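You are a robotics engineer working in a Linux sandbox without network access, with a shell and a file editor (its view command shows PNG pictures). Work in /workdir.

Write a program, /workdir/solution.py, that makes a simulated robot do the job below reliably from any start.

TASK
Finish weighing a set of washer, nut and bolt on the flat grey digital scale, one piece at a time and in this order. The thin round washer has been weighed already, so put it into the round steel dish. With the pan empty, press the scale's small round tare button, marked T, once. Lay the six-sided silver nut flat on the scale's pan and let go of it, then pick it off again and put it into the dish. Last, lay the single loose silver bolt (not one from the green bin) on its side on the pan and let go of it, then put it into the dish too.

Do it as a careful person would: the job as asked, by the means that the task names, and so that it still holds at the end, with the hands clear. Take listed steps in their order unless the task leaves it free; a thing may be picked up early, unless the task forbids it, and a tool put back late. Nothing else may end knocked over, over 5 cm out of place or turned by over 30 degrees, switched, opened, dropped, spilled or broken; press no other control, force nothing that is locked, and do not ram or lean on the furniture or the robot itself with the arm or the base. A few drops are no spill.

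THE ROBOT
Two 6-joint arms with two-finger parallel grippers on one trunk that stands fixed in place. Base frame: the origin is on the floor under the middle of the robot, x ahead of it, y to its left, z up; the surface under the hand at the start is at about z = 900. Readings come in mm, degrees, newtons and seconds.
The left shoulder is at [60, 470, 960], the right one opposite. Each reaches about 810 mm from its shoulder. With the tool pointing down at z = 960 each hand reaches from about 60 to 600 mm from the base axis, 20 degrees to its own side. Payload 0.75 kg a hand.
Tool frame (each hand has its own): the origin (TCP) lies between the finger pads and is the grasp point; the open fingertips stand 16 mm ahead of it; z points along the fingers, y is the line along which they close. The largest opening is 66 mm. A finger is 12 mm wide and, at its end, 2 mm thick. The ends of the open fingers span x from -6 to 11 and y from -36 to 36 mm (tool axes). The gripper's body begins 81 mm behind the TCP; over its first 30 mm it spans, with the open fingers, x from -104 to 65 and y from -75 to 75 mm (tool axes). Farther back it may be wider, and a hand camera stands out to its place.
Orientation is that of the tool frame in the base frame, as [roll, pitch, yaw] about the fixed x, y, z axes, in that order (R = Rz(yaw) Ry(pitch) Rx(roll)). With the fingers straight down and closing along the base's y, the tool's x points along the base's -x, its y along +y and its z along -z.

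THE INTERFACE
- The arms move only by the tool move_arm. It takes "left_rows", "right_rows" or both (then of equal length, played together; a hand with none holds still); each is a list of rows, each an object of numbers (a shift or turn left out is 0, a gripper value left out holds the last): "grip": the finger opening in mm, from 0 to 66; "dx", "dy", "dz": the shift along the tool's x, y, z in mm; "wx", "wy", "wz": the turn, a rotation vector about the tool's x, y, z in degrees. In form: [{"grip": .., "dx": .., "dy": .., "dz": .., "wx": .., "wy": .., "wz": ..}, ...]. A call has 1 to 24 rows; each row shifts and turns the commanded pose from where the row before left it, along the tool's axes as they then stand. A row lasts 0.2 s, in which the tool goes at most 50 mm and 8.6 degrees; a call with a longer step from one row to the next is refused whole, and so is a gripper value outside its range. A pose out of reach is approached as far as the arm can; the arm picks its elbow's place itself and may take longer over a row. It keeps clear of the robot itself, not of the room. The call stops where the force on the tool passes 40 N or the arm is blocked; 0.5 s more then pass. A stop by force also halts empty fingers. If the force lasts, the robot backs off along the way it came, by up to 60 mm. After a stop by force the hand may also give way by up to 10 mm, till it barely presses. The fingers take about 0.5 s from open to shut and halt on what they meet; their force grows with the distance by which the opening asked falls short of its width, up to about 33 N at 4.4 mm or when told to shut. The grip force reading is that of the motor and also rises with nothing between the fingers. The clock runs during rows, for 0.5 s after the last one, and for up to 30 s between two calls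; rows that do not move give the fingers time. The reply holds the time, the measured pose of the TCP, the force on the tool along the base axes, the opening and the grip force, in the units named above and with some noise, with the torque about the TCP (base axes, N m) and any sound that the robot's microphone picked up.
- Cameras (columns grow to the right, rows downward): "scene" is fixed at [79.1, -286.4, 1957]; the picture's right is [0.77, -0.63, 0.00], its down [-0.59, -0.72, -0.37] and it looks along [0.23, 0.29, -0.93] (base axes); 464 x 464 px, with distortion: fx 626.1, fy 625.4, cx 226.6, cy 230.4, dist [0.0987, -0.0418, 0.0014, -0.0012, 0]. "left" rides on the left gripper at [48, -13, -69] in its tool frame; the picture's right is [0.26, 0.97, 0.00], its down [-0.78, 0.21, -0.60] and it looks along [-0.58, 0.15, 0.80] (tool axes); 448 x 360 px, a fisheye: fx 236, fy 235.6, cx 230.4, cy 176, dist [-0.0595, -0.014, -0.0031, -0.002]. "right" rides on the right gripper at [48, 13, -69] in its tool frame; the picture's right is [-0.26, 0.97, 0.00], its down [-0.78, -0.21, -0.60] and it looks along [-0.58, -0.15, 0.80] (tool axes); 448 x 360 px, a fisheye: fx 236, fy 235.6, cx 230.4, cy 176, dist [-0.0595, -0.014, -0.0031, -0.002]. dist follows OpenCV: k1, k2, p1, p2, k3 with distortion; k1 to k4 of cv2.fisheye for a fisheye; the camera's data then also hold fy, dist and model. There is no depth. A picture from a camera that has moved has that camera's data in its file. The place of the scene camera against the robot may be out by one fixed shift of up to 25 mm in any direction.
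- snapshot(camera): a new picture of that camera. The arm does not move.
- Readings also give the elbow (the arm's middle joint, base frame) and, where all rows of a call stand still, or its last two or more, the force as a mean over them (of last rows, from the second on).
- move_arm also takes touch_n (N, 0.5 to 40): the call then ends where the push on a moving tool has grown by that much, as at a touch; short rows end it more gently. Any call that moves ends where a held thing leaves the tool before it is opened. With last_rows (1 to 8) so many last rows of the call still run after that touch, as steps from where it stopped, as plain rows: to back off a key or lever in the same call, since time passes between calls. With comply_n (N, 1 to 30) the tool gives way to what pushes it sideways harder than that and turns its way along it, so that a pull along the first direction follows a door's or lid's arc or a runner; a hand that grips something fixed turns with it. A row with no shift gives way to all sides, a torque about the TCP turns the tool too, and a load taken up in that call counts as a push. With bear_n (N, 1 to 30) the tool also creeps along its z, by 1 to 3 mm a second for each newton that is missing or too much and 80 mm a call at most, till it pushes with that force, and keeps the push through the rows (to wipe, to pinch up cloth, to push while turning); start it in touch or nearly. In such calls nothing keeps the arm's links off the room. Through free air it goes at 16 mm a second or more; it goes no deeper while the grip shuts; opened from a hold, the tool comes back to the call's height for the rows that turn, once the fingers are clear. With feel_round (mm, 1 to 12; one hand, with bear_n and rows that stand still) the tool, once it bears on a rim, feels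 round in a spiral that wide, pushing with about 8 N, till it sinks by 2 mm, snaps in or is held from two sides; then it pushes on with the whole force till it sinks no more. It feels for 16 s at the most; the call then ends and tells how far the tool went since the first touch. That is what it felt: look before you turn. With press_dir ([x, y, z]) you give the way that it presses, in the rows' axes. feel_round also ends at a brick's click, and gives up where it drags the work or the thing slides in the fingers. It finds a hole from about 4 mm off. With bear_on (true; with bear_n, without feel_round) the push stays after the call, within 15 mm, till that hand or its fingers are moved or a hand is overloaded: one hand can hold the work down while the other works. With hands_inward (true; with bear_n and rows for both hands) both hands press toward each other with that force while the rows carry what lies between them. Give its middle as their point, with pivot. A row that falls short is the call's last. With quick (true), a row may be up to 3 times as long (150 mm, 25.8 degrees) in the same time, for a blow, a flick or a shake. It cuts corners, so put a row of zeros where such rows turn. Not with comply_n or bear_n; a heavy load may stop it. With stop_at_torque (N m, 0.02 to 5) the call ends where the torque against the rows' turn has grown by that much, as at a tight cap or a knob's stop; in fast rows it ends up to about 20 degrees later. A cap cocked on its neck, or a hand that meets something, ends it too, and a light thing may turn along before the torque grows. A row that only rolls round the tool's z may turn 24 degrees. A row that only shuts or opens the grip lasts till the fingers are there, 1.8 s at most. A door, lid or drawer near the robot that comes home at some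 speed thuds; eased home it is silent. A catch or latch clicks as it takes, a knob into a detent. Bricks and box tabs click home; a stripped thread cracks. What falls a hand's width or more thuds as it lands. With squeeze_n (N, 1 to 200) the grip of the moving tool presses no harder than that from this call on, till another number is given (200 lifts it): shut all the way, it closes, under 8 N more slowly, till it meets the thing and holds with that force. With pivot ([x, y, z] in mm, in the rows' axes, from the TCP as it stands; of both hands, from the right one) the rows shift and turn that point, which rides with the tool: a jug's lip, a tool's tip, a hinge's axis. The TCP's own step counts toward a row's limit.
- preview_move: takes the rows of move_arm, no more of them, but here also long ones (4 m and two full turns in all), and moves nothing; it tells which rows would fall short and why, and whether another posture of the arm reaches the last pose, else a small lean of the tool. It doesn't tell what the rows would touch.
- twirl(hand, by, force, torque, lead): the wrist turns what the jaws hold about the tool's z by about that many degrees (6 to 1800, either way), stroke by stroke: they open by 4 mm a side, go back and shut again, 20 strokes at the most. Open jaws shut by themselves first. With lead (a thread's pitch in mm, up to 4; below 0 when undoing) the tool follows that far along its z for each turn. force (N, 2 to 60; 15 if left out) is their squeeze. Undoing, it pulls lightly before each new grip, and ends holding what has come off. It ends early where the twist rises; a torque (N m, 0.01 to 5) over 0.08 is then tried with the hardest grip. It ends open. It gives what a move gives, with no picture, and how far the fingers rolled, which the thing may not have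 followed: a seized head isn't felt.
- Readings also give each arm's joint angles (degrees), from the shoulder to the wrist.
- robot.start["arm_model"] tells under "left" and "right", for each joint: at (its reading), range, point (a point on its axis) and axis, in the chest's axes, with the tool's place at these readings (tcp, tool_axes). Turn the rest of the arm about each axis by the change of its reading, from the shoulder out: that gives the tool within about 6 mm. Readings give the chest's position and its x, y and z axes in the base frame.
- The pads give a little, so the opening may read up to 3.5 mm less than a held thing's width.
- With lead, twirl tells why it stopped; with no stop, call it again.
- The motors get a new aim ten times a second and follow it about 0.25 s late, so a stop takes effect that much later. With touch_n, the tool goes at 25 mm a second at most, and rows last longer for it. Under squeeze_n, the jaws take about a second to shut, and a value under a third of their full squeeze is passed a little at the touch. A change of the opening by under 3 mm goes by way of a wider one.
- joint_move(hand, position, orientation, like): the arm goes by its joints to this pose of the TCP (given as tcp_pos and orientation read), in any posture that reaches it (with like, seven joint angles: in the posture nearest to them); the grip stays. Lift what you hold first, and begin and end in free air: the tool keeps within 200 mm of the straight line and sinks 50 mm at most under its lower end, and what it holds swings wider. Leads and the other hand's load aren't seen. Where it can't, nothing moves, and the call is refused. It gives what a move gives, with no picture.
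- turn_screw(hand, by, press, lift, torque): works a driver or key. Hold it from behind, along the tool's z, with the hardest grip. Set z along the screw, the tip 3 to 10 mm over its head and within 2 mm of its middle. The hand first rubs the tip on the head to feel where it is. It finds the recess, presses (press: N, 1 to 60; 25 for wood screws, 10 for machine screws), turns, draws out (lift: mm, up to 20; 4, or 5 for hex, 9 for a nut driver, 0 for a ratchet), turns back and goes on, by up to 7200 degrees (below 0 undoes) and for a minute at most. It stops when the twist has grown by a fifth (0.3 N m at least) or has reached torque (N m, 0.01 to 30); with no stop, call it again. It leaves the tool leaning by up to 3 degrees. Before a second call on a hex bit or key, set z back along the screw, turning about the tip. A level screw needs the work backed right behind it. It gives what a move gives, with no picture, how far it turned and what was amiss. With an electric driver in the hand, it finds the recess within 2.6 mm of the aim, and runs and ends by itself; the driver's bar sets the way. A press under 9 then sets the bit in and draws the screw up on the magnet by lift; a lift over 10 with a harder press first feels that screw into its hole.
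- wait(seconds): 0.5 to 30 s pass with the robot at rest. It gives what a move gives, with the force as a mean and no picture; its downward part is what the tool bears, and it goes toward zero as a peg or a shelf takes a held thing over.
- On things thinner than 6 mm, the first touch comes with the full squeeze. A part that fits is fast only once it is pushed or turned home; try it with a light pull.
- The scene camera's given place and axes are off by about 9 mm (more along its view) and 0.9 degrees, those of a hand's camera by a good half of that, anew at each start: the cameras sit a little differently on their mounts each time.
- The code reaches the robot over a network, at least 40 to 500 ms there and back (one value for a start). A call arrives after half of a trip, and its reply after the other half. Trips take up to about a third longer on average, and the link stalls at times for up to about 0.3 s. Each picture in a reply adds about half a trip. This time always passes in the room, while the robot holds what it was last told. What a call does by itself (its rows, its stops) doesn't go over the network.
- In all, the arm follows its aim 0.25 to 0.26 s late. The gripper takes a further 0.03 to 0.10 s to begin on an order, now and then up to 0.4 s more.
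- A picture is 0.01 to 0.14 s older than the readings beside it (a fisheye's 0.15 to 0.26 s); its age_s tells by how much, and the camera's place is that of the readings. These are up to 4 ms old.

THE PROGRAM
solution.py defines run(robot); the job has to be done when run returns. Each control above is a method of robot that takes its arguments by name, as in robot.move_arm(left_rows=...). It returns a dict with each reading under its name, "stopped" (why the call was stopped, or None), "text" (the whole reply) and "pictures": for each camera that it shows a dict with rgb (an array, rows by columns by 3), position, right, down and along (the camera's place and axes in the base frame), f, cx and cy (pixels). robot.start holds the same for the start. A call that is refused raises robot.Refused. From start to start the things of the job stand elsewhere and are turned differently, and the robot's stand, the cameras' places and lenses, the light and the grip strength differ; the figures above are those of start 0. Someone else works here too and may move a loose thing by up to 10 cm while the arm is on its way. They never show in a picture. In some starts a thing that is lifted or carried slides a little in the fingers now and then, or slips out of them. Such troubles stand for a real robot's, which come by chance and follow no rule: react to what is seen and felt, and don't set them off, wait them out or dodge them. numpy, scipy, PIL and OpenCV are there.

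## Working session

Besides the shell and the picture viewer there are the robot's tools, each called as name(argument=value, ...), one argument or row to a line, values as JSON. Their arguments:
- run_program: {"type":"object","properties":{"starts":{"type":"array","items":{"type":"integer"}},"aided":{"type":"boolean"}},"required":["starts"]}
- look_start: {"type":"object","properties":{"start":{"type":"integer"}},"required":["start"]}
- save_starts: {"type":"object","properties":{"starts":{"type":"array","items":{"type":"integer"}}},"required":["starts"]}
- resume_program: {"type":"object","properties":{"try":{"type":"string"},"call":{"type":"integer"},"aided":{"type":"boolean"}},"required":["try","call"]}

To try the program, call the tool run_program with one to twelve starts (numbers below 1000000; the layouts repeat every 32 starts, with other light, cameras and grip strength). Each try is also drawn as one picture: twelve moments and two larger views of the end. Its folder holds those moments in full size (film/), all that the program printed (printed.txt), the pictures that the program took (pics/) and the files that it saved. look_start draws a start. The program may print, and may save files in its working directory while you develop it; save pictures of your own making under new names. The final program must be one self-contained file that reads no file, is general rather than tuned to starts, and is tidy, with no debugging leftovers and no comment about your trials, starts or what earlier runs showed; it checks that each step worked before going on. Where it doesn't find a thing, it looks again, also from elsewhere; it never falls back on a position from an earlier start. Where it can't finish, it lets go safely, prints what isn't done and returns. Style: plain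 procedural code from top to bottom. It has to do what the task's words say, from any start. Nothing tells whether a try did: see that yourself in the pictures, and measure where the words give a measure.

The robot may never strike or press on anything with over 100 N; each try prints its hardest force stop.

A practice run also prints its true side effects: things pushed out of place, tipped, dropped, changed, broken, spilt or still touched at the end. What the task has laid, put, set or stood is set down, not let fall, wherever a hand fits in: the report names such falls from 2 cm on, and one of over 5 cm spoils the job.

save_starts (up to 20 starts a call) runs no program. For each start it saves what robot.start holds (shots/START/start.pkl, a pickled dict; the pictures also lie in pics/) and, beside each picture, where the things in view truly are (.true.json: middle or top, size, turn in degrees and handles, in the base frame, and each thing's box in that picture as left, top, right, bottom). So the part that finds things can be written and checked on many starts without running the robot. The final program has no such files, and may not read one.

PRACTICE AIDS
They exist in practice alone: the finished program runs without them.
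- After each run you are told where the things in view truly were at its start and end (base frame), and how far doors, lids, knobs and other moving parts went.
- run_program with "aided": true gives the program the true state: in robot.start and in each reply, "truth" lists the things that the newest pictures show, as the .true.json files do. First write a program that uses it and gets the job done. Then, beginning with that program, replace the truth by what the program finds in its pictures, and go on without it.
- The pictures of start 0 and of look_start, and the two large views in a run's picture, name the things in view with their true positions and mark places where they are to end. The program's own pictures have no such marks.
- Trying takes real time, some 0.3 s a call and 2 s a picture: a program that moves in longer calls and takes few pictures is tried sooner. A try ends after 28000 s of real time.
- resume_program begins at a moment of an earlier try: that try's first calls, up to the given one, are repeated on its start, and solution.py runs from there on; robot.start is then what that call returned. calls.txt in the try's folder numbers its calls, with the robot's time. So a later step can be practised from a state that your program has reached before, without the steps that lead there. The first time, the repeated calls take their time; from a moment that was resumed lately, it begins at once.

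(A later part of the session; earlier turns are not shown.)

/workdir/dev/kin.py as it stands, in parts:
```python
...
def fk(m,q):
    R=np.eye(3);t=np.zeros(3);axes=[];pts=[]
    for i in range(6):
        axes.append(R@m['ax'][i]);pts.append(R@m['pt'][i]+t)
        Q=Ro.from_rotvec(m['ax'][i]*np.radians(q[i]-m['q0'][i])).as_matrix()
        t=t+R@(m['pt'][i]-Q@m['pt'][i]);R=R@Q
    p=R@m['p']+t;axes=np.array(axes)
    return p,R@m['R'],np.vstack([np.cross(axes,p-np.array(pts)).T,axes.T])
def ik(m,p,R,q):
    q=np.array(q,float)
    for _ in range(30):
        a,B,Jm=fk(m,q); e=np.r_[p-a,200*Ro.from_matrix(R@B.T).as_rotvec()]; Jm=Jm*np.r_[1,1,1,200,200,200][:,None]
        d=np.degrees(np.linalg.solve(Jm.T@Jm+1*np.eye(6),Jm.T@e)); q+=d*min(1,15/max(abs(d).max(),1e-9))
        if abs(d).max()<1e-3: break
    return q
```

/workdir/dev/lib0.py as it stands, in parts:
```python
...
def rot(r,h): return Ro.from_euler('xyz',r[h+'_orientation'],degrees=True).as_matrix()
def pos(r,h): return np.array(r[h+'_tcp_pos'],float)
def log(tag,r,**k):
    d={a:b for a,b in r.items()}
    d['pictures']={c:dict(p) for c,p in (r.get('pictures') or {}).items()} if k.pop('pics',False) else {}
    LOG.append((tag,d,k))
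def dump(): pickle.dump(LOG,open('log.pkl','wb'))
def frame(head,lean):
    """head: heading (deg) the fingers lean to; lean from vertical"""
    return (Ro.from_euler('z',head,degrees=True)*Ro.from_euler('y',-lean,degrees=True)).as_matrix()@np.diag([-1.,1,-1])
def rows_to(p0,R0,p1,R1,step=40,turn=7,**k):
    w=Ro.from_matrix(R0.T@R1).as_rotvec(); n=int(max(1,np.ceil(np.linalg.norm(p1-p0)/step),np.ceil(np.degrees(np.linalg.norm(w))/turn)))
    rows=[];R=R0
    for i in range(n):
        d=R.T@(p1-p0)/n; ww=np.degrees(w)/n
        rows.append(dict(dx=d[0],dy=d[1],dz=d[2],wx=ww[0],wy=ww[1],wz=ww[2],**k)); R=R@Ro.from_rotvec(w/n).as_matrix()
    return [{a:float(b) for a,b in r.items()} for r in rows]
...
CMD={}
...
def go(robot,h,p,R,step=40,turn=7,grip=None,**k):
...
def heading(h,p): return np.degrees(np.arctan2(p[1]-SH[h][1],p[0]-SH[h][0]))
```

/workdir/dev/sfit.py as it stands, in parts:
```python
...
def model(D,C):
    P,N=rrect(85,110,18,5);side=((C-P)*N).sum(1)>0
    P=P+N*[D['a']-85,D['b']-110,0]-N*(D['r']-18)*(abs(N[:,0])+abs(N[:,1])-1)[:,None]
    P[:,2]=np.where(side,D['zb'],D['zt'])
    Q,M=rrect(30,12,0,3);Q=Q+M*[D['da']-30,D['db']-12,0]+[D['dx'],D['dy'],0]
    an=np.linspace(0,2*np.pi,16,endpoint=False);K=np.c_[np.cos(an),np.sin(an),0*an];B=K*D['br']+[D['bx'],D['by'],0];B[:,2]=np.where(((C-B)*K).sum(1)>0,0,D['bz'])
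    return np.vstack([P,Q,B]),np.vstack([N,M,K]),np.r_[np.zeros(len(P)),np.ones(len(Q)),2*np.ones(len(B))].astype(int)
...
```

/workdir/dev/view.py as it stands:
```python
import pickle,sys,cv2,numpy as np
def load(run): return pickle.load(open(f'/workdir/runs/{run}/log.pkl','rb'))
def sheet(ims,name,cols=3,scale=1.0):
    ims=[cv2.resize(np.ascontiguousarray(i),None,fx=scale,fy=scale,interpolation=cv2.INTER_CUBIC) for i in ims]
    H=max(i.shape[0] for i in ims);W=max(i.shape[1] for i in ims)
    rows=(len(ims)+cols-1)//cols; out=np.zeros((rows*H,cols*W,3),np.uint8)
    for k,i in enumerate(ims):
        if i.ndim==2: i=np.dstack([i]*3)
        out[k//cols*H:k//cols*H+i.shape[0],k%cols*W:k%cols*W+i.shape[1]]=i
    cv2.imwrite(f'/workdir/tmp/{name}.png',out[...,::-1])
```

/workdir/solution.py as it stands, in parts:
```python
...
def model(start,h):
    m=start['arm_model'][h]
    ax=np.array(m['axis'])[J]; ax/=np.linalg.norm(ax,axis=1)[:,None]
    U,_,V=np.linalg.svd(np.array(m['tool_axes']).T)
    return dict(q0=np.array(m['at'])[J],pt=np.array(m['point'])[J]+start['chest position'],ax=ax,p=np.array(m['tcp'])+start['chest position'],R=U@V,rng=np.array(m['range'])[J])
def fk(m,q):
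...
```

```bash
cd /workdir/dev; cat > efit2.py <<'E'
from efit import *
out=pickle.load(open('../tmp/poses.pkl','rb'))
def tool(m,q,x,mode):
    dq=x[:6].copy()
    p,R,Jm=kin.fk(m,q)
    if 'g' in mode:
        pw=Jm[2]-0  # z-velocity of the tcp per joint
        com=Jm[:3]+np.cross(Jm[3:].T,R@np.array([-20,0,-110.])).T
        dq[1]+=x[12]*(com[2,1]/500);dq[2]+=x[13]*com[2,2]/400;dq[3]+=x[14]*com[2,3]/100;dq[4]+=x[15]*com[2,4]/100
    if 's' in mode: dq+=x[16:22]*(q-np.array([50,25,60,0,80,0]))/57
    p,R,_=kin.fk(m,q+dq)
    if 'r' in mode:
        B=Ro.from_rotvec(np.radians(x[9:12])).as_matrix();p=m['pt'][1]+B@(p-m['pt'][1]);R=B@R
    if 'b' in mode: p=p+x[6:9]
    if 't' in mode: p=p+R@x[22:25]
    return p,R
if __name__=='__main__':
  for key,d in out.items():
    V=[v for v in d['views'] if v['ms'][2].sum()>100]
    for mode in['','b','br','t','bt','bg','bs','brgst']:
        def f(x):
            o=[]
            for v in V:
                p,R=tool(d['m'],v['q'],x,mode);p=p+v['p']-kin.fk(d['m'],v['q'])[0]
                o.append(np.r_[p-v['pt'],3*np.degrees(Ro.from_matrix(R@v['Rt'].T).as_rotvec())])
            return np.r_[np.concatenate(o),x*np.r_[[.1]*6,[.02]*3,[.2]*13,[.1]*3]]
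        s=least_squares(f,np.zeros(25),loss='soft_l1');r=s.fun[:-25].reshape(-1,6)
        print(key,len(V),mode.ljust(5),'pos %.2f rot %.2f'%(np.sqrt((r[:,:3]**2).mean()),np.sqrt((r[:,3:]**2).mean())/3),s.x[s.x!=0].round(1) if mode in('b','bt','bg') else '')
E
python3 efit2.py
```

```text
(0, 'right') 15       pos 1.47 rot 0.36 
(0, 'right') 15 b     pos 1.36 rot 0.36 [ 0.7  0.1  0.1 -1.2 -1.4 -1.7 -2.2 -1.4  1.4]
(0, 'right') 15 br    pos 1.26 rot 0.36 
(0, 'right') 15 t     pos 1.40 rot 0.36 
(0, 'right') 15 bt    pos 1.33 rot 0.36 [ 0.6 -0.  -0.2 -1.2 -1.  -1.8 -1.9  0.1 -2.4  0.   0.   0.   0.  -0.   0.  -0.   0.   0.  -0.   0.   0.  -0.   0.5 -0.2 -1.8]
(0, 'right') 15 bg    pos 1.33 rot 0.35 [ 0.7 -0.2 -0.1 -1.2 -1.4 -1.7 -1.8 -1.7  1.7  0.  -0.  -0.  -0.3 -0.3  0.2  0.2]
(0, 'right') 15 bs    pos 1.34 rot 0.36 
(0, 'right') 15 brgst pos 1.12 rot 0.28 
(0, 'left') 15       pos 1.24 rot 0.32 
(0, 'left') 15 b     pos 0.81 rot 0.30 [-1.1  0.3  0.2  3.7 -2.  -1.1 -6.8  3.3  2.5]
(0, 'left') 15 br    pos 0.75 rot 0.29 
(0, 'left') 15 t     pos 1.17 rot 0.31 
(0, 'left') 15 bt    pos 0.75 rot 0.30 [-1.1  0.3  0.3  3.7 -2.1 -1.  -6.5  3.3  3.8 -0.   0.   0.   0.  -0.   0.  -0.   0.   0.  -0.  -0.   0.  -0.   0.5  0.4  0.7]
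(0, 'left') 15 bg    pos 0.80 rot 0.28 [-1.1 -0.2 -0.1  3.7 -2.  -1.  -6.   3.3  2.9  0.  -0.   0.  -0.4 -0.8  0.2  0.6]
(0, 'left') 15 bs    pos 0.78 rot 0.28 
(0, 'left') 15 brgst pos 0.68 rot 0.26 
(4, 'right') 15       pos 1.21 rot 0.36 
(4, 'right') 15 b     pos 1.00 rot 0.32 [ 1.1  0.2  0.1 -3.1  1.3  1.9  6.6  0.6  0.7]
(4, 'right') 15 br    pos 1.01 rot 0.32 
(4, 'right') 15 t     pos 1.16 rot 0.35 
(4, 'right') 15 bt    pos 0.96 rot 0.32 [ 1.1  0.2 -0.  -3.1  1.5  1.9  6.6  1.3 -1.4 -0.  -0.  -0.  -0.  -0.  -0.  -0.   0.   0.  -0.   0.   0.  -0.   0.3 -0.5 -1. ]
(4, 'right') 15 bg    pos 0.94 rot 0.31 [ 1.1  0.4 -0.9 -3.1  1.3  1.9  6.  -0.1  1.9 -0.   0.  -0.   0.  -1.2  0.6  0.3]
(4, 'right') 15 bs    pos 0.99 rot 0.31 
(4, 'right') 15 brgst pos 0.88 rot 0.25 
(4, 'left') 11       pos 2.85 rot 0.35 
(4, 'left') 11 b     pos 0.88 rot 0.21 [ -1.    0.2  -0.6   3.7  -2.2   6.9 -10.2   4.6  -0.6]
(4, 'left') 11 br    pos 0.84 rot 0.21 
(4, 'left') 11 t     pos 2.65 rot 0.27 
(4, 'left') 11 bt    pos 0.76 rot 0.20 [ -1.1   0.2  -0.6   3.7  -2.3   6.7 -12.7   4.   -0.1  -0.    0.   -0.    0.   -0.   -0.   -0.   -0.    0.   -0.    0.    0.   -0.   -1.3   1.1  -0.2]
(4, 'left') 11 bg    pos 0.75 rot 0.23 [ -1.1   0.4   0.8   3.7  -2.2   6.8 -10.6   4.4  -0.1   0.   -0.    0.    0.2   1.7   0.    0. ]
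(4, 'left') 11 bs    pos 0.74 rot 0.23 
(4, 'left') 11 brgst pos 0.65 rot 0.17 
(5, 'right') 14       pos 1.14 rot 0.36 
(5, 'right') 14 b     pos 0.65 rot 0.21 [-0.6 -0.6  0.2  4.4  1.5  1.9 10.5 -8.5 -1. ]
(5, 'right') 14 br    pos 0.58 rot 0.19 
(5, 'right') 14 t     pos 1.11 rot 0.35 
(5, 'right') 14 bt    pos 0.63 rot 0.21 [-0.6 -0.6  0.1  4.4  1.7  1.9 10.5 -8.1 -3.4 -0.   0.   0.   0.   0.   0.  -0.   0.   0.  -0.  -0.   0.  -0.  -0.  -0.1 -1.4]
(5, 'right') 14 bg    pos 0.65 rot 0.19 [-0.7  0.6 -1.3  4.4  1.6  1.8  8.4 -9.5  0.2  0.   0.   0.   0.8 -1.3  0.3  0.5]
(5, 'right') 14 bs    pos 0.66 rot 0.20 
(5, 'right') 14 brgst pos 0.53 rot 0.15 
(5, 'left') 3       pos 1.88 rot 0.31 
(5, 'left') 3 b     pos 1.25 rot 0.25 [  0.8   1.4  -2.   -2.1  -2.5   0.9 -13.5   6.4   3.7]
(5, 'left') 3 br    pos 0.55 rot 0.25 
(5, 'left') 3 t     pos 1.10 rot 0.28 
(5, 'left') 3 bt    pos 1.10 rot 0.24 [ 1.4  1.2 -2.  -2.3 -2.2  1.5 -6.  10.1 -4.  -0.   0.  -0.   0.   0.   0.  -0.  -0.  -0.   0.   0.   0.  -0.  -2.2 -2.7 -5.4]
(5, 'left') 3 bg    pos 1.08 rot 0.25 [  0.7  -0.1   0.6  -2.   -2.1   0.7 -11.4   2.8   2.6  -0.   -0.    0.   -0.6   1.7  -0.9   1.5]
(5, 'left') 3 bs    pos 0.99 rot 0.18 
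(5, 'left') 3 brgst pos 0.27 rot 0.15 
(6, 'right') 15       pos 1.13 rot 0.35 
(6, 'right') 15 b     pos 1.08 rot 0.35 [ 0.5 -0.2  0.8 -0.9 -1.1 -0.7  1.   0.7  1.2]
(6, 'right') 15 br    pos 1.08 rot 0.35 
(6, 'right') 15 t     pos 1.01 rot 0.35 
(6, 'right') 15 bt    pos 0.94 rot 0.35 [ 0.4 -0.3  0.4 -0.9 -0.6 -0.8  1.3  2.3 -4.5  0.  -0.   0.   0.   0.   0.   0.   0.   0.  -0.  -0.  -0.  -0.   0.5 -0.3 -2.9]
(6, 'right') 15 bg    pos 1.03 rot 0.34 [ 0.5 -0.4 -0.5 -0.9 -1.  -0.7  1.1  0.2  1.9  0.  -0.  -0.  -0.2 -1.6  0.4  0.6]
(6, 'right') 15 bs    pos 1.10 rot 0.34 
(6, 'right') 15 brgst pos 0.85 rot 0.26 
(6, 'left') 12       pos 1.23 rot 0.35 
(6, 'left') 12 b     pos 0.83 rot 0.34 [-0.1  0.2  0.7  1.5 -2.2 -1.3 -2.9  3.7  3.4]
(6, 'left') 12 br    pos 0.87 rot 0.34 
(6, 'left') 12 t     pos 1.16 rot 0.35 
(6, 'left') 12 bt    pos 0.81 rot 0.34 [-0.1  0.2  0.7  1.5 -2.2 -1.3 -3.2  3.4  3.5 -0.  -0.   0.   0.   0.  -0.   0.   0.  -0.   0.  -0.  -0.  -0.  -0.1  0.5  0.1]
(6, 'left') 12 bg    pos 0.73 rot 0.33 [ 0.  -1.1  0.6  1.5 -2.1 -1.2 -0.9  3.4  2.   0.  -0.   0.  -0.9 -0.5  0.2  0.4]
(6, 'left') 12 bs    pos 0.72 rot 0.34 
(6, 'left') 12 brgst pos 0.60 rot 0.33 
```

```bash
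cd /workdir/dev; python3 - <<'E'
from efit import *
out=pickle.load(open('../tmp/poses.pkl','rb'))
for key in[(0,'right'),(6,'left')]:
    d=out[key];prev=None
    for v in d['views']:
        off=v['p']-kin.fk(d['m'],v['q'])[0]
        qc=kin.ik(d['m'],*v['cmd'],v['q']);qm=kin.ik(d['m'],v['p'],v['R'],v['q'])
        print(key,'err',(qc-qm).round(2),'move',(qc-prev).round() if prev is not None else'',(v['p']-v['cmd'][0]).round(1));prev=qc
E
```

```text
(0, 'right') err [ 0.5   0.01  0.85 -1.26 -1.86  0.38] move  [-1.4 -3.4  3.1]
(0, 'right') err [ 0.5  -0.19  1.33 -1.25 -2.15  0.38] move [ 0. -0.  0. -0. -0.  0.] [-1.  -2.9  3.9]
(0, 'right') err [ 0.5  -0.28  1.47 -1.25 -2.19  0.37] move [ 0. -0.  0. -0. -0.  0.] [-0.8 -2.6  3.8]
(0, 'right') err [-0.04 -2.08  0.84 -1.18 -1.66  0.24] move [ -1.  -5.  20.  -0. -26.   0.] [ -3.3   1.2 -18.7]
(0, 'right') err [ 0.09 -0.48  1.23 -0.73 -1.77 -0.67] move [ -9.   5. -16.  20.  30. -55.] [-2.5  0.4  2.3]
(0, 'right') err [ 0.2  -0.42  1.49 -1.38 -1.85  1.02] move [ 14.  -0.   0. -40.  -0. 110.] [-2.3 -0.1  1.9]
(0, 'right') err [ 0.12 -1.39  3.38 -1.24 -2.79 -0.38] move [ -6.   5. -19.  20.  28. -55.] [-2.5  1.8  4.7]
(0, 'right') err [ 0.17 -1.79  3.78 -1.22 -3.04 -0.21] move [  0.  -0.   0.  -0.  -0. -60.] [-1.8  1.9  3.1]
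(0, 'right') err [ 0.19 -1.83  3.56 -1.13 -2.83 -0.06] move [ -0.  -0.   0.   0.  -0. 120.] [-1.2  1.8  1.6]
(0, 'right') err [ 0.21 -1.86  3.48 -1.16 -2.59  0.15] move [ 0. -0.  0.  0. -0. 60.] [-0.7  2.3  0.9]
(0, 'right') err [ 0.34 -3.02  2.52 -1.05 -2.22 -0.11] move [ 0. -9. 15. -0. -6. 50.] [  1.4   2.8 -12.8]
(0, 'right') err [ 0.22 -2.71  2.5  -1.01 -2.29 -0.22] move [  -0.    0.   -0.   -0.    0. -170.] [  0.3   2.9 -10.2]
(0, 'right') err [ 0.24 -2.7   2.7  -0.96 -2.37 -0.14] move [   0.   -0.    0.   -0.   -0. -110.] [ 0.8  2.9 -9.1]
(0, 'right') err [ 0.25 -2.6   2.67 -1.02 -2.28 -0.28] move [ -0.  -0.   0.   0.  -0. -55.] [ 0.7  3.1 -8.4]
(0, 'right') err [ 0.24 -2.37  2.53 -1.11 -2.29  0.3 ] move [  0.   0.  -0.  -0.   0. 105.] [ 0.   2.8 -7.2]
(0, 'right') err [ 0.27 -2.32  2.07 -1.32 -2.06  0.69] move [ -3. -24.  32.   0. -23.  60.] [ 0.9  4.6 -6.7]
(0, 'right') err [ 0.22  0.08  0.42 -0.76 -1.46 -0.22] move [-19.   2.  -0.  20.  -3. -52.] [-3.4 -0.5  2.8]
(0, 'right') err [ 0.29  0.69  1.5  -2.08 -1.84  1.41] move [ 29.  -3.  18. -33. -21.  84.] [-1.8  1.6 11.3]
(6, 'left') err [-0.05  0.22 -0.95 -0.11 -0.07 -0.4 ] move  [-2.6  2.  -4.2]
(6, 'left') err [-0.02 -0.21 -0.13 -0.15 -0.56 -0.08] move [-0.  0. -0.  0.  0. -0.] [-1.7  1.1 -3.8]
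(6, 'left') err [-0.03 -0.26 -0.08 -0.14 -0.06 -0.09] move [ 0. -0.  0. -0. -0.  0.] [-0.7 -0.4 -3.3]
(6, 'left') err [-0.17 -2.42  0.36 -0.22 -0.74  0.39] move [ -1.  -5.  20.  -0. -26.   0.] [ -2.   -1.1 -23.9]
(6, 'left') err [ 0.09  0.19 -0.79 -0.43  0.02  0.4 ] move [  4.   5. -16. -20.  30.  55.] [-1.9  2.1 -3.5]
(6, 'left') err [-0.08  0.1  -0.77 -0.05 -0.05  0.11] move [ -14.   -0.    0.   40.   -0. -110.] [-2.7  1.3 -3.7]
(6, 'left') err [ 0.22  0.01 -0.67 -0.3   0.06  0.18] move [  7.   5. -19. -20.  28.  55.] [-0.2  1.7 -3.3]
(6, 'left') err [ 0.07 -0.03 -0.58 -0.15  0.06  0.17] move [-0. -0.  0.  0. -0. 60.] [-0.6  1.  -3.2]
(6, 'left') err [ 0.08 -0.15 -0.36 -0.08 -0.02 -0.01] move [   0.   -0.    0.   -0.   -0. -120.] [-0.1  0.9 -3.2]
(6, 'left') err [ 0.06 -0.14 -0.52 -0.11  0.25 -0.34] move [ -0.  -0.   0.  -0.  -0. -60.] [ 0.   0.3 -3.9]
(6, 'left') err [ 0.08 -2.06 -0.26 -0.08  0.1   0.18] move [  0.  -9.  15.   0.  -6. -50.] [  1.4  -1.1 -19. ]
(6, 'left') err [ 0.05 -1.77 -0.47 -0.18  0.24  0.64] move [ -0.   0.  -0.   0.   0. 170.] [  0.7  -1.1 -17.6]
(6, 'left') err [ 0.09 -1.64 -0.57 -0.17  0.25  0.27] move [ -0.  -0.   0.   0.  -0. 110.] [  0.7  -0.6 -17. ]
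(6, 'left') err [ 0.07 -1.57 -0.55 -0.32  0.27  0.34] move [ 0. -0.  0. -0. -0. 55.] [  0.2  -1.1 -16.3]
(6, 'left') err [ 0.06 -1.35 -0.48 -0.17  0.11 -0.04] move [  -0.    0.   -0.    0.    0. -105.] [  0.2  -0.4 -14. ]
(6, 'left') err [-0.01 -1.75  0.13 -0.23 -0.28  0.14] move [ -3. -24.  32.  -0. -23. -60.] [  0.8  -2.1 -12.7]
(6, 'left') err [ 0.02  0.25 -0.91 -0.13  0.08 -0.07] move [-19.   2.  -0.  20.  -3. -52.] [-3.   1.4 -3.5]
(6, 'left') err [ 0.03  0.23 -0.03 -0.08  0.18  0.12] move [ 29.  -3.  18. -33. -21.  84.] [ 0.1 -0.3  1.7]
```

```bash
cd /workdir/dev; python3 - <<'E'
from efit import *
for run,h in[('004_start6','left'),('004_start6','right'),('004_start4','right'),('004_start0','left'),('004_start5','right')]:
    L=load(run);m=kin.model(L[0][1],h);E=[];T=[];G=[]
    for tag,r,k in L:
        if tag!=h:continue
        q=np.array(r[h+'_joint angles'])[kin.J];R=Ro.from_euler('xyz',r[h+'_orientation'],degrees=True).as_matrix();p=np.array(r[h+'_tcp_pos'])
        qc=kin.ik(m,*k['cmd'][h],q);qm=kin.ik(m,p,R,q);_,_,Jm=kin.fk(m,q)
        Jw=Jm[:3]+np.cross(Jm[3:].T,-200*R[:,2]).T
        F=np.array(r[h+'_mean force']);Mo=np.array(r[h+'_moment'])
        T.append(np.r_[(Jw.T@F/1000)[:3],(Jm[3:].T@Mo)[3:]]);E.append(qc-qm);G.append(Jw[2])
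    E=np.array(E);T=np.array(T);G=np.array(G);s=''
    for j in range(6):
        A=np.c_[T[:,j],np.ones(len(T))];c=np.linalg.lstsq(A,E[:,j],rcond=None)[0];s+=' | j%d %.2f*t%+.2f rms %.2f/%.2f'%(j,*c,(A@c-E[:,j]).std(),E[:,j].std())
    print(run,h,s)
    if run=='004_start6' and h=='left':print(np.c_[E,T].round(2))
E
```

```text
004_start6 left  | j0 -0.12*t+0.03 rms 0.08/0.08 | j1 -0.36*t-0.62 rms 0.17/0.92 | j2 -0.17*t-0.38 rms 0.24/0.35 | j3 -0.01*t-0.17 rms 0.09/0.09 | j4 -0.16*t-0.01 rms 0.26/0.27 | j5 -2.64*t+0.09 rms 0.23/0.25
[[-0.05  0.22 -0.95 -0.11 -0.07 -0.4  -0.34 -2.57  1.83  0.12  0.11  0.05]
 [-0.02 -0.21 -0.13 -0.15 -0.56 -0.08 -0.11 -1.97  1.7   0.04 -0.21  0.06]
 [-0.03 -0.26 -0.08 -0.14 -0.06 -0.09  0.1  -1.31 -1.37 -0.09  0.33 -0.04]
 [-0.17 -2.42  0.36 -0.22 -0.74  0.39  0.08  3.93 -1.82  0.04  0.34  0.01]
 [ 0.09  0.19 -0.79 -0.43  0.02  0.4  -0.17 -1.98  2.38  0.02 -0.31 -0.01]
 [-0.08  0.1  -0.77 -0.05 -0.05  0.11  0.39 -1.98  2.1  -0.12 -0.19 -0.02]
 [ 0.22  0.01 -0.67 -0.3   0.06  0.18 -0.24 -1.73  1.69  0.11 -0.31 -0.04]
 [ 0.07 -0.03 -0.58 -0.15  0.06  0.17 -0.13 -1.72  0.47  0.09 -0.04 -0.06]
 [ 0.08 -0.15 -0.36 -0.08 -0.02 -0.01 -0.01 -1.77  0.7   0.09 -0.18  0.01]
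 [ 0.06 -0.14 -0.52 -0.11  0.25 -0.34 -0.32 -1.2  -1.27  0.06  0.29 -0.01]
 [ 0.08 -2.06 -0.26 -0.08  0.1   0.18 -0.1   3.78  0.29  0.01 -0.33  0.04]
 [ 0.05 -1.77 -0.47 -0.18  0.24  0.64 -0.18  3.71 -0.52 -0.03 -0.03 -0.05]
 [ 0.09 -1.64 -0.57 -0.17  0.25  0.27 -0.    2.96 -0.11 -0.03  0.12 -0.05]
 [ 0.07 -1.57 -0.55 -0.32  0.27  0.34 -0.17  2.96 -1.   -0.05  0.3  -0.06]
 [ 0.06 -1.35 -0.48 -0.17  0.11 -0.04 -0.02  2.19 -0.31  0.    0.09  0.  ]
 [-0.01 -1.75  0.13 -0.23 -0.28  0.14  0.37  3.23 -1.99 -0.08  0.33  0.06]
 [ 0.02  0.25 -0.91 -0.13  0.08 -0.07  0.5  -1.68  2.63 -0.12 -0.29 -0.01]
 [ 0.03  0.23 -0.03 -0.08  0.18  0.12 -0.46 -1.56 -0.98  0.07 -0.28  0.02]]
004_start6 right  | j0 -0.35*t+0.10 rms 0.09/0.13 | j1 -0.42*t-0.46 rms 0.18/0.94 | j2 -0.29*t-0.42 rms 0.30/0.47 | j3 -1.19*t-0.13 rms 0.14/0.18 | j4 -0.59*t-0.07 rms 0.18/0.24 | j5 -0.87*t+0.06 rms 0.26/0.26
004_start4 right  | j0 -0.19*t-0.03 rms 0.08/0.10 | j1 -0.40*t-0.45 rms 0.14/0.80 | j2 -0.19*t-0.56 rms 0.20/0.36 | j3 0.14*t-0.00 rms 0.10/0.11 | j4 -0.45*t+0.04 rms 0.22/0.26 | j5 -3.20*t-0.02 rms 0.22/0.25
004_start0 left  | j0 -0.18*t+0.13 rms 0.06/0.08 | j1 -0.36*t-0.58 rms 0.19/0.80 | j2 -0.10*t-0.26 rms 0.23/0.27 | j3 -0.24*t-0.19 rms 0.11/0.11 | j4 -0.17*t-0.13 rms 0.19/0.19 | j5 -3.07*t+0.17 rms 0.21/0.25
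004_start5 right  | j0 -0.07*t-0.09 rms 0.07/0.08 | j1 -0.38*t-0.53 rms 0.24/0.72 | j2 -0.11*t-0.48 rms 0.26/0.32 | j3 0.02*t+0.12 rms 0.14/0.14 | j4 -0.29*t+0.21 rms 0.31/0.33 | j5 -6.08*t-0.04 rms 0.23/0.31
```

```bash
cd /workdir; cat > dev/k2.py <<'E'
UP = np.array([0.0, 0.0, 1.0])
WRIST_TO_TOOL = np.array([[0.0, 0.0, 1.0], [0.0, 1.0, 0.0], [-1.0, 0.0, 0.0]])
def turn(axis, degrees):
    a = np.radians(np.asarray(degrees, float))
    i, j = (axis + 1) % 3, (axis + 2) % 3
    R = np.zeros(a.shape + (3, 3))
    R[..., axis, axis] = 1
    R[..., i, i] = R[..., j, j] = np.cos(a)
    R[..., j, i], R[..., i, j] = np.sin(a), -np.sin(a)
    return R
def forward(arm, q):
    upper = turn(2, q[..., 0]) @ turn(1, q[..., 1])
    fore = upper @ turn(1, q[..., 2])
    R = fore @ turn(0, q[..., 3]) @ turn(1, q[..., 4]) @ turn(0, q[..., 5]) @ WRIST_TO_TOOL
    a, b, c = arm['links']
    return arm['shoulder'] + a * upper[..., 0] + b * fore[..., 0] + c * R[..., 2], R
def inverse(arm, p, R):
    a, b, c = arm['links']
    w = p - c * R[..., 2] - arm['shoulder']
    d = np.linalg.norm(w, axis=-1)
    elbow = np.arccos(np.clip((d * d - a * a - b * b) / (2 * a * b), -1, 1))
    rise = np.arcsin(w[..., 2] / d) + np.arctan2(b * np.sin(elbow), a + b * np.cos(elbow))
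    q0, q1, q2 = np.degrees([np.arctan2(w[..., 1], w[..., 0]), -rise, elbow])
    W = np.swapaxes(turn(2, q0) @ turn(1, q1 + q2), -1, -2) @ R @ WRIST_TO_TOOL.T
    wrist = np.degrees([np.arctan2(W[..., 1, 0], -W[..., 2, 0]), np.arccos(np.clip(W[..., 0, 0], -1, 1)), np.arctan2(W[..., 0, 1], W[..., 0, 2])])
    return np.stack([q0, q1, q2, *wrist], -1)
def make_arm(start, hand):
    m = start['arm_model'][hand]
    pts = np.array(m['point'] + [m['tcp']]) + start['chest position']
    return dict(hand=hand, shoulder=pts[1], links=np.linalg.norm(np.diff(pts[[1, 3, 5, 7]], axis=0), axis=1))
def torques(arm, q, r):
    h=arm['hand'];F=np.array(r.get(h+'_mean force',r[h+'_ft_force']));Mo=np.array(r[h+'_moment'])
    a,b,c=arm['links'];upper = turn(2, q[0]) @ turn(1, q[1]);fore = upper @ turn(1, q[2]);w=a*upper[:,0]+b*fore[:,0];R=forward(arm,q)[1]
    return np.r_[np.cross(w,F)[2]/1000,np.cross(w,F)@upper[:,1]/1000,np.cross(b*fore[:,0],F)@upper[:,1]/1000,Mo@fore[:,0],Mo@(fore@turn(0,q[3]))[:,1],Mo@R[:,2]]
E
cat dev/lib0.py dev/k2.py > solution.py; cat >> solution.py <<'E'
def run(robot):
    r=robot.start; log('start',r)
    rng=np.random.default_rng(2); out=[]
    go(robot,'left',[340,500,1080],frame(5,0))
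    h='right';arm=make_arm(r,h)
    print(arm,inverse(arm,pos(r,h),rot(r,h)),r[h+'_joint angles'],forward(arm,inverse(arm,pos(r,h),rot(r,h)))[0],pos(r,h))
    for base,lean in [([440,-30,985],30),([330,-220,960],10)]:
        base=np.array(base,float);R=frame(heading(h,base),lean)
        r=robot.joint_move(hand=h,position=list(base),orientation=list(Ro.from_matrix(R).as_euler('xyz',degrees=True)))
        print('jm',r['time'],r['stopped'],pos(r,h)-base)
        CMD[h]=(base,R);qb=inverse(arm,base,R);qc=qb.copy()
        def rec(tag,r):
            q=inverse(arm,pos(r,h),rot(r,h));out.append((tag,r['time'],qc.copy(),q,torques(arm,q,r),pos(r,h)-CMD[h][0]))
        rec('jm',r)
        for k in range(36):
            amp=[1,.25,.25,.5][k%4]
            qc=qc+rng.uniform(-1,1,6)*[2,3,4,3,3,3]*amp
            qc=qb+np.clip(qc-qb,-np.array([3,2.5,4,6,6,6]),[3,1.5,3,6,6,6])
            p,R=forward(arm,qc)
            rows=rows_to(*CMD[h],p,R,8,2)+[{}]*(2 if k%2 else 0);CMD[h]=(p,R)
            r=robot.move_arm(right_rows=rows);rec('z' if k%2 else 'm',r)
            if k%3==0: r=robot.move_arm(right_rows=[{},{}]);rec('still',r)
            if k%6==1: r=robot.wait(seconds=2);rec('wait',r)
    pickle.dump(out,open('id.pkl','wb'))
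E
```

```text
(no output)
```

run_program(
  starts=[6],
)

```text
start 6: the program ran to its end; ended at 142 s after 111 calls; force stops 0; side effects: none; picture: runs/005_start6/film.png
truly, at the start (base frame, mm): washer middle [421.0, -20.0, 919.0], turned 135.0 degrees; steel parts dish middle [318.0, -39.0, 915.0], turned 179.0 degrees; digital scale tare button middle [425.0, 86.0, 919.0], slid to -0.0 (shut 0.0, open 2.0); nut middle [379.0, -166.0, 904.0], turned 22.0 degrees; digital scale pan top [480.0, -18.0, 918.0], turned 180.0 degrees; bolt middle [383.0, 238.0, 909.0], turned 51.0 degrees; beige nutrunner bit middle [531.0, -169.0, 1003.0], turned to 0.0 degrees (shut 0.0, open 360.0); digital scale middle [480.0, 0.0, 909.0], turned 180.0 degrees; work bench fixture clamp middle [637.0, 3.0, 1013.0], turned to 31.0 degrees (shut 0.0, open 95.0); latch plate left screw middle [585.0, -280.0, 915.0], turned to 0.0 degrees (shut 0.0, open 1080.0); latch plate middle [571.0, -300.0, 906.0], turned 0.0 degrees; latch plate right screw middle [585.0, -320.0, 915.0], turned to 0.0 degrees (shut 0.0, open 1080.0)
truly, at the end (base frame, mm): washer middle [421.0, -20.0, 919.0], turned 135.0 degrees; steel parts dish middle [318.0, -39.0, 915.0], turned 179.0 degrees; digital scale tare button middle [425.0, 86.0, 919.0], slid to -0.0 (shut 0.0, open 2.0); nut middle [379.0, -166.0, 904.0], turned 22.0 degrees; digital scale pan top [480.0, -18.0, 918.0], turned 180.0 degrees; bolt middle [383.0, 238.0, 909.0], turned 51.0 degrees; beige nutrunner bit middle [531.0, -169.0, 1003.0], turned to 0.0 degrees (shut 0.0, open 360.0); latch plate middle [571.0, -300.0, 906.0], turned 0.0 degrees; latch plate left screw middle [585.0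, -280.0, 915.0], turned to 0.0 degrees (shut 0.0, open 1080.0); latch plate right screw middle [585.0, -320.0, 915.0], turned to 0.0 degrees (shut 0.0, open 1080.0); digital scale middle [480.0, 0.0, 909.0], turned 180.0 degrees; latch plate left screw middle [590.0, -430.0, 915.0], turned to 0.0 degrees (shut 0.0, open 1080.0); latch plate left washer middle [590.0, -430.0, 912.0], slid to 0.0 (shut 0.0, open 4.0); latch plate middle [576.0, -450.0, 906.0], turned 0.0 degrees; latch plate right screw middle [590.0, -470.0, 915.0], turned to 0.0 degrees (shut 0.0, open 1080.0); latch plate right washer middle [590.0, -470.0, 912.0], slid to 0.0 (shut 0.0, open 4.0)
truly, parts that move: digital scale tare button slides from 0 (shut) to 2 (open) mm: -0 at the start, -0 to -0 on the way, -0 at the end; beige nutrunner bit turns from 0 (shut) to 360 (open) degrees: 0 at the start, 0 to 0 on the way, 0 at the end; work bench fixture clamp turns from 0 (shut) to 95 (open) degrees: 31 at the start, 31 to 31 on the way, 31 at the end; latch plate left screw turns from 0 (shut) to 1080 (open) degrees: 0 at the start, 0 to 0 on the way, 0 at the end; latch plate right screw turns from 0 (shut) to 1080 (open) degrees: 0 at the start, 0 to 0 on the way, 0 at the end; work bench fixture swing stop turns from -90 (shut) to 0 (open) degrees: -90 at the start, -90 to -90 on the way, -90 at the end; latch plate left screw turns from 0 (shut) to 1080 (open) degrees: 0 at the start, 0 to 0 on the way, 0 at the end; latch plate right screw turns from 0 (shut) to 1080 (open) degrees: 0 at the start, 0 to 0 on the way, 0 at the end
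{'hand': 'right', 'shoulder': array([  60. , -469.9,  959.8]), 'links': array([305.83049227, 299.9993    , 199.81666597])} [ 6.02025960e+01 -6.17309799e+01  4.50633380e+01  5.12811577e-02
  1.07387079e+02  6.02155184e+01] [60.2, 17.1, 0.0, 56.3, 0.1, 107.4, 60.2] [ 273.4  -96.9 1115.4] [ 273.4  -96.9 1115.4]
jm 4.5 None [-2.7  0.4 -4.1]
jm 75.0 None [  0.4   1.8 -10.6]
```

```bash
cd /workdir; python3 - <<'E'
import pickle,numpy as np
np.set_printoptions(suppress=True,linewidth=200,formatter={'float':lambda x:'%5.2f'%x})
o=pickle.load(open('runs/005_start6/id.pkl','rb'));prev=o[0]
for e in o[:30]:
    print(e[0].ljust(5),'dc',e[2]-prev[2],'err',e[2]-e[3],'tau',e[4][:3]);prev=e
for half in(o[:len(o)//2],o[len(o)//2:]):
  for tags in(('m',),('z','still')):
    E=np.array([e[2]-e[3] for e in half if e[0] in tags]);T=np.array([e[4] for e in half if e[0] in tags]);s=''
    for j in range(6):
        A=np.c_[T[:,j],np.ones(len(T))];c=np.linalg.lstsq(A,E[:,j],rcond=None)[0];s+=' | %.2f*t%+.2f rms %.2f/%.2f'%(*c,(A@c-E[:,j]).std(),E[:,j].std())
    print(tags,s)
E
```

```text
jm    dc [ 0.00  0.00  0.00  0.00  0.00  0.00] err [-0.17 -0.29 -0.05 -0.23 -0.46 -0.08] tau [ 0.37 -2.41 -1.81]
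m     dc [-0.95 -1.21  2.51 -2.45  0.60  1.37] err [-0.25 -1.51  0.18 -0.16 -0.08  0.16] tau [-0.17  1.15 -1.09]
still dc [ 0.00  0.00  0.00  0.00  0.00  0.00] err [-0.20 -1.51  0.18 -0.25 -0.17  0.35] tau [ 0.32  1.28 -0.93]
z     dc [-0.31 -0.67 -0.45  0.24  0.09 -0.52] err [-0.27 -2.14 -0.38  0.02 -0.11 -0.25] tau [ 0.32  3.02  0.54]
wait  dc [ 0.00  0.00  0.00  0.00  0.00  0.00] err [-0.22 -2.10 -0.27 -0.01 -0.26 -0.18] tau [ 0.34  3.09  0.65]
m     dc [-0.07  0.25 -0.15  0.20  0.70  0.27] err [-0.29 -1.84 -0.41  0.23  0.31 -0.20] tau [ 0.37  2.65 -0.17]
z     dc [-0.22 -0.88 -0.62  0.03  1.17  0.83] err [-0.16 -2.37 -1.04 -0.03  0.35  0.43] tau [ 0.47  4.09  2.09]
still dc [ 0.00  0.00  0.00  0.00  0.00  0.00] err [-0.15 -2.36 -0.93  0.02  0.22  0.33] tau [ 0.36  4.08  2.09]
m     dc [-0.73  2.55 -0.23  1.16 -2.36 -2.37] err [-0.32 -0.17 -0.91  0.45 -0.40 -0.61] tau [ 0.43 -2.01  1.80]
z     dc [-0.30  0.58  0.36  0.52  0.22 -0.14] err [-0.20 -0.19 -0.53  0.16  0.10  0.03] tau [ 0.63 -2.32 -0.43]
m     dc [ 0.02  0.14  0.72 -0.09  0.59  0.17] err [-0.13 -0.24 -0.21  0.04  0.18  0.10] tau [ 0.13 -1.78 -1.13]
still dc [ 0.00  0.00  0.00  0.00  0.00  0.00] err [-0.13 -0.30 -0.13  0.04 -0.04  0.11] tau [ 0.17 -1.38 -0.79]
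z     dc [ 0.66 -0.01  0.77 -0.48  0.07 -0.85] err [ 0.20 -0.30 -0.33 -0.03  0.10 -0.39] tau [-0.55 -1.64 -1.59]
wait  dc [ 0.00  0.00  0.00  0.00  0.00  0.00] err [ 0.14 -0.36 -0.37 -0.04  0.11 -0.34] tau [-0.46 -1.57 -1.32]
m     dc [-1.10 -2.77  0.09 -0.26  2.39  2.01] err [-0.21 -2.45 -0.39 -0.02  0.30  0.13] tau [ 0.30  4.22 -0.00]
z     dc [ 0.00  0.71  0.00  0.40 -0.14 -0.46] err [-0.18 -1.69 -0.31  0.23  0.03 -0.22] tau [ 0.40  1.86 -0.79]
still dc [ 0.00  0.00  0.00  0.00  0.00  0.00] err [-0.17 -1.68 -0.34  0.23  0.04 -0.21] tau [ 0.32  1.93 -0.60]
m     dc [ 0.00 -0.48  0.00 -0.58 -0.72  0.50] err [-0.17 -2.11 -0.41 -0.01 -0.46 -0.09] tau [ 0.35  2.45 -0.47]
z     dc [ 0.00 -0.15 -0.05  0.36  0.01  1.31] err [-0.18 -2.22 -0.46  0.21 -0.39  0.19] tau [ 0.35  2.84  0.57]
m     dc [ 1.00  0.45  0.05  0.04  2.79 -1.64] err [ 0.23 -1.71 -0.47  0.08  0.41 -0.12] tau [-0.14  2.77 -0.16]
still dc [ 0.00  0.00  0.00  0.00  0.00  0.00] err [ 0.22 -1.73 -0.41  0.08  0.27 -0.13] tau [-0.19  2.67 -0.29]
z     dc [ 0.19  0.08 -0.92 -0.31  0.59  0.43] err [ 0.21 -1.62 -0.74 -0.24 -0.06  0.32] tau [-0.54  1.68  2.10]
wait  dc [ 0.00  0.00  0.00  0.00  0.00  0.00] err [ 0.20 -1.62 -0.57 -0.24 -0.13  0.31] tau [-0.31  1.69  1.97]
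m     dc [-0.49 -0.31 -0.98  0.49 -0.58 -0.66] err [-0.16 -1.94 -0.74  0.20 -0.51 -0.21] tau [ 0.20  2.08  1.57]
z     dc [ 0.96 -0.16 -0.73 -1.35 -0.33 -0.40] err [ 0.27 -2.08 -0.85 -0.26 -0.26 -0.04] tau [-0.41  2.60  1.77]
still dc [ 0.00  0.00  0.00  0.00  0.00  0.00] err [ 0.24 -2.01 -0.82 -0.25 -0.16 -0.08] tau [-0.26  2.44  1.85]
m     dc [ 0.09 -0.63 -2.82 -1.74 -0.36 -1.19] err [ 0.14 -2.44 -0.85 -0.04 -0.25 -0.13] tau [-0.34  3.27  1.76]
z     dc [ 0.11  0.00  0.82  0.69 -0.66 -0.44] err [ 0.06 -2.38 -0.28  0.71 -0.01 -0.58] tau [-0.42  3.26 -1.51]
m     dc [ 0.06  0.41 -0.87 -0.47 -0.06  0.25] err [ 0.10 -1.94 -0.43  0.20 -0.44 -0.31] tau [ 0.08  2.46  2.27]
still dc [ 0.00  0.00  0.00  0.00  0.00  0.00] err [ 0.13 -1.95 -0.35 -0.05 -0.49  0.02] tau [-0.08  2.10  0.67]
('m',)  | -0.44*t-0.03 rms 0.13/0.18 | -0.37*t-1.09 rms 0.20/0.63 | -0.22*t-0.38 rms 0.19/0.32 | -1.46*t+0.12 rms 0.13/0.18 | -0.76*t-0.13 rms 0.21/0.32 | 2.04*t-0.16 rms 0.19/0.21
('z', 'still')  | -0.40*t-0.01 rms 0.08/0.17 | -0.37*t-1.07 rms 0.17/0.60 | -0.16*t-0.34 rms 0.23/0.30 | -0.87*t+0.07 rms 0.17/0.19 | -0.36*t-0.11 rms 0.25/0.27 | -0.94*t-0.06 rms 0.25/0.26
('m',)  | -0.44*t-0.06 rms 0.12/0.19 | -0.35*t-0.71 rms 0.20/0.63 | -0.26*t-0.37 rms 0.12/0.37 | -1.65*t-0.01 rms 0.14/0.23 | -0.80*t+0.10 rms 0.13/0.30 | -0.43*t-0.02 rms 0.21/0.21
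('z', 'still')  | -0.44*t-0.01 rms 0.12/0.18 | -0.34*t-0.70 rms 0.15/0.55 | -0.20*t-0.34 rms 0.13/0.30 | -0.69*t-0.03 rms 0.17/0.19 | -0.68*t+0.06 rms 0.16/0.26 | -0.23*t-0.00 rms 0.22/0.22
```

save_starts(
  starts=[32,33,34,35,36,37,38,39,40,41,42,43,44,45,46,47,64,65,66,67],
)

```text
shots/32: start.pkl, pics/000_scene.true.json, pics/000_right.true.json, pics/000_left.true.json
shots/33: start.pkl, pics/000_scene.true.json, pics/000_right.true.json, pics/000_left.true.json
shots/34: start.pkl, pics/000_scene.true.json, pics/000_right.true.json, pics/000_left.true.json
shots/35: start.pkl, pics/000_scene.true.json, pics/000_right.true.json, pics/000_left.true.json
shots/36: start.pkl, pics/000_scene.true.json, pics/000_right.true.json, pics/000_left.true.json
shots/37: start.pkl, pics/000_scene.true.json, pics/000_right.true.json, pics/000_left.true.json
shots/38: start.pkl, pics/000_scene.true.json, pics/000_right.true.json, pics/000_left.true.json
shots/39: start.pkl, pics/000_scene.true.json, pics/000_right.true.json, pics/000_left.true.json
shots/40: start.pkl, pics/000_scene.true.json, pics/000_right.true.json, pics/000_left.true.json
shots/41: start.pkl, pics/000_scene.true.json, pics/000_right.true.json, pics/000_left.true.json
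shots/42: start.pkl, pics/000_scene.true.json, pics/000_right.true.json, pics/000_left.true.json
shots/43: start.pkl, pics/000_scene.true.json, pics/000_right.true.json, pics/000_left.true.json
shots/44: start.pkl, pics/000_scene.true.json, pics/000_right.true.json, pics/000_left.true.json
shots/45: start.pkl, pics/000_scene.true.json, pics/000_right.true.json, pics/000_left.true.json
shots/46: start.pkl, pics/000_scene.true.json, pics/000_right.true.json, pics/000_left.true.json
shots/47: start.pkl, pics/000_scene.true.json, pics/000_right.true.json, pics/000_left.true.json
shots/64: start.pkl, pics/000_scene.true.json, pics/000_right.true.json, pics/000_left.true.json
shots/65: start.pkl, pics/000_scene.true.json, pics/000_right.true.json, pics/000_left.true.json
shots/66: start.pkl, pics/000_scene.true.json, pics/000_right.true.json, pics/000_left.true.json
shots/67: start.pkl, pics/000_scene.true.json, pics/000_right.true.json, pics/000_left.true.json
```

save_starts(
  starts=[68,69,70,71,72,73,74,75,76,77,78,79,104,96,101,106,108,109,110,111],
)

```text
shots/68: start.pkl, pics/000_scene.true.json, pics/000_right.true.json, pics/000_left.true.json
shots/69: start.pkl, pics/000_scene.true.json, pics/000_right.true.json, pics/000_left.true.json
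shots/70: start.pkl, pics/000_scene.true.json, pics/000_right.true.json, pics/000_left.true.json
shots/71: start.pkl, pics/000_scene.true.json, pics/000_right.true.json, pics/000_left.true.json
shots/72: start.pkl, pics/000_scene.true.json, pics/000_right.true.json, pics/000_left.true.json
shots/73: start.pkl, pics/000_scene.true.json, pics/000_right.true.json, pics/000_left.true.json
shots/74: start.pkl, pics/000_scene.true.json, pics/000_right.true.json, pics/000_left.true.json
shots/75: start.pkl, pics/000_scene.true.json, pics/000_right.true.json, pics/000_left.true.json
shots/76: start.pkl, pics/000_scene.true.json, pics/000_right.true.json, pics/000_left.true.json
shots/77: start.pkl, pics/000_scene.true.json, pics/000_right.true.json, pics/000_left.true.json
shots/78: start.pkl, pics/000_scene.true.json, pics/000_right.true.json, pics/000_left.true.json
shots/79: start.pkl, pics/000_scene.true.json, pics/000_right.true.json, pics/000_left.true.json
shots/104: start.pkl, pics/000_scene.true.json, pics/000_right.true.json, pics/000_left.true.json
shots/96: start.pkl, pics/000_scene.true.json, pics/000_right.true.json, pics/000_left.true.json
shots/101: start.pkl, pics/000_scene.true.json, pics/000_right.true.json, pics/000_left.true.json
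shots/106: start.pkl, pics/000_scene.true.json, pics/000_right.true.json, pics/000_left.true.json
shots/108: start.pkl, pics/000_scene.true.json, pics/000_right.true.json, pics/000_left.true.json
shots/109: start.pkl, pics/000_scene.true.json, pics/000_right.true.json, pics/000_left.true.json
shots/110: start.pkl, pics/000_scene.true.json, pics/000_right.true.json, pics/000_left.true.json
shots/111: start.pkl, pics/000_scene.true.json, pics/000_right.true.json, pics/000_left.true.json
```

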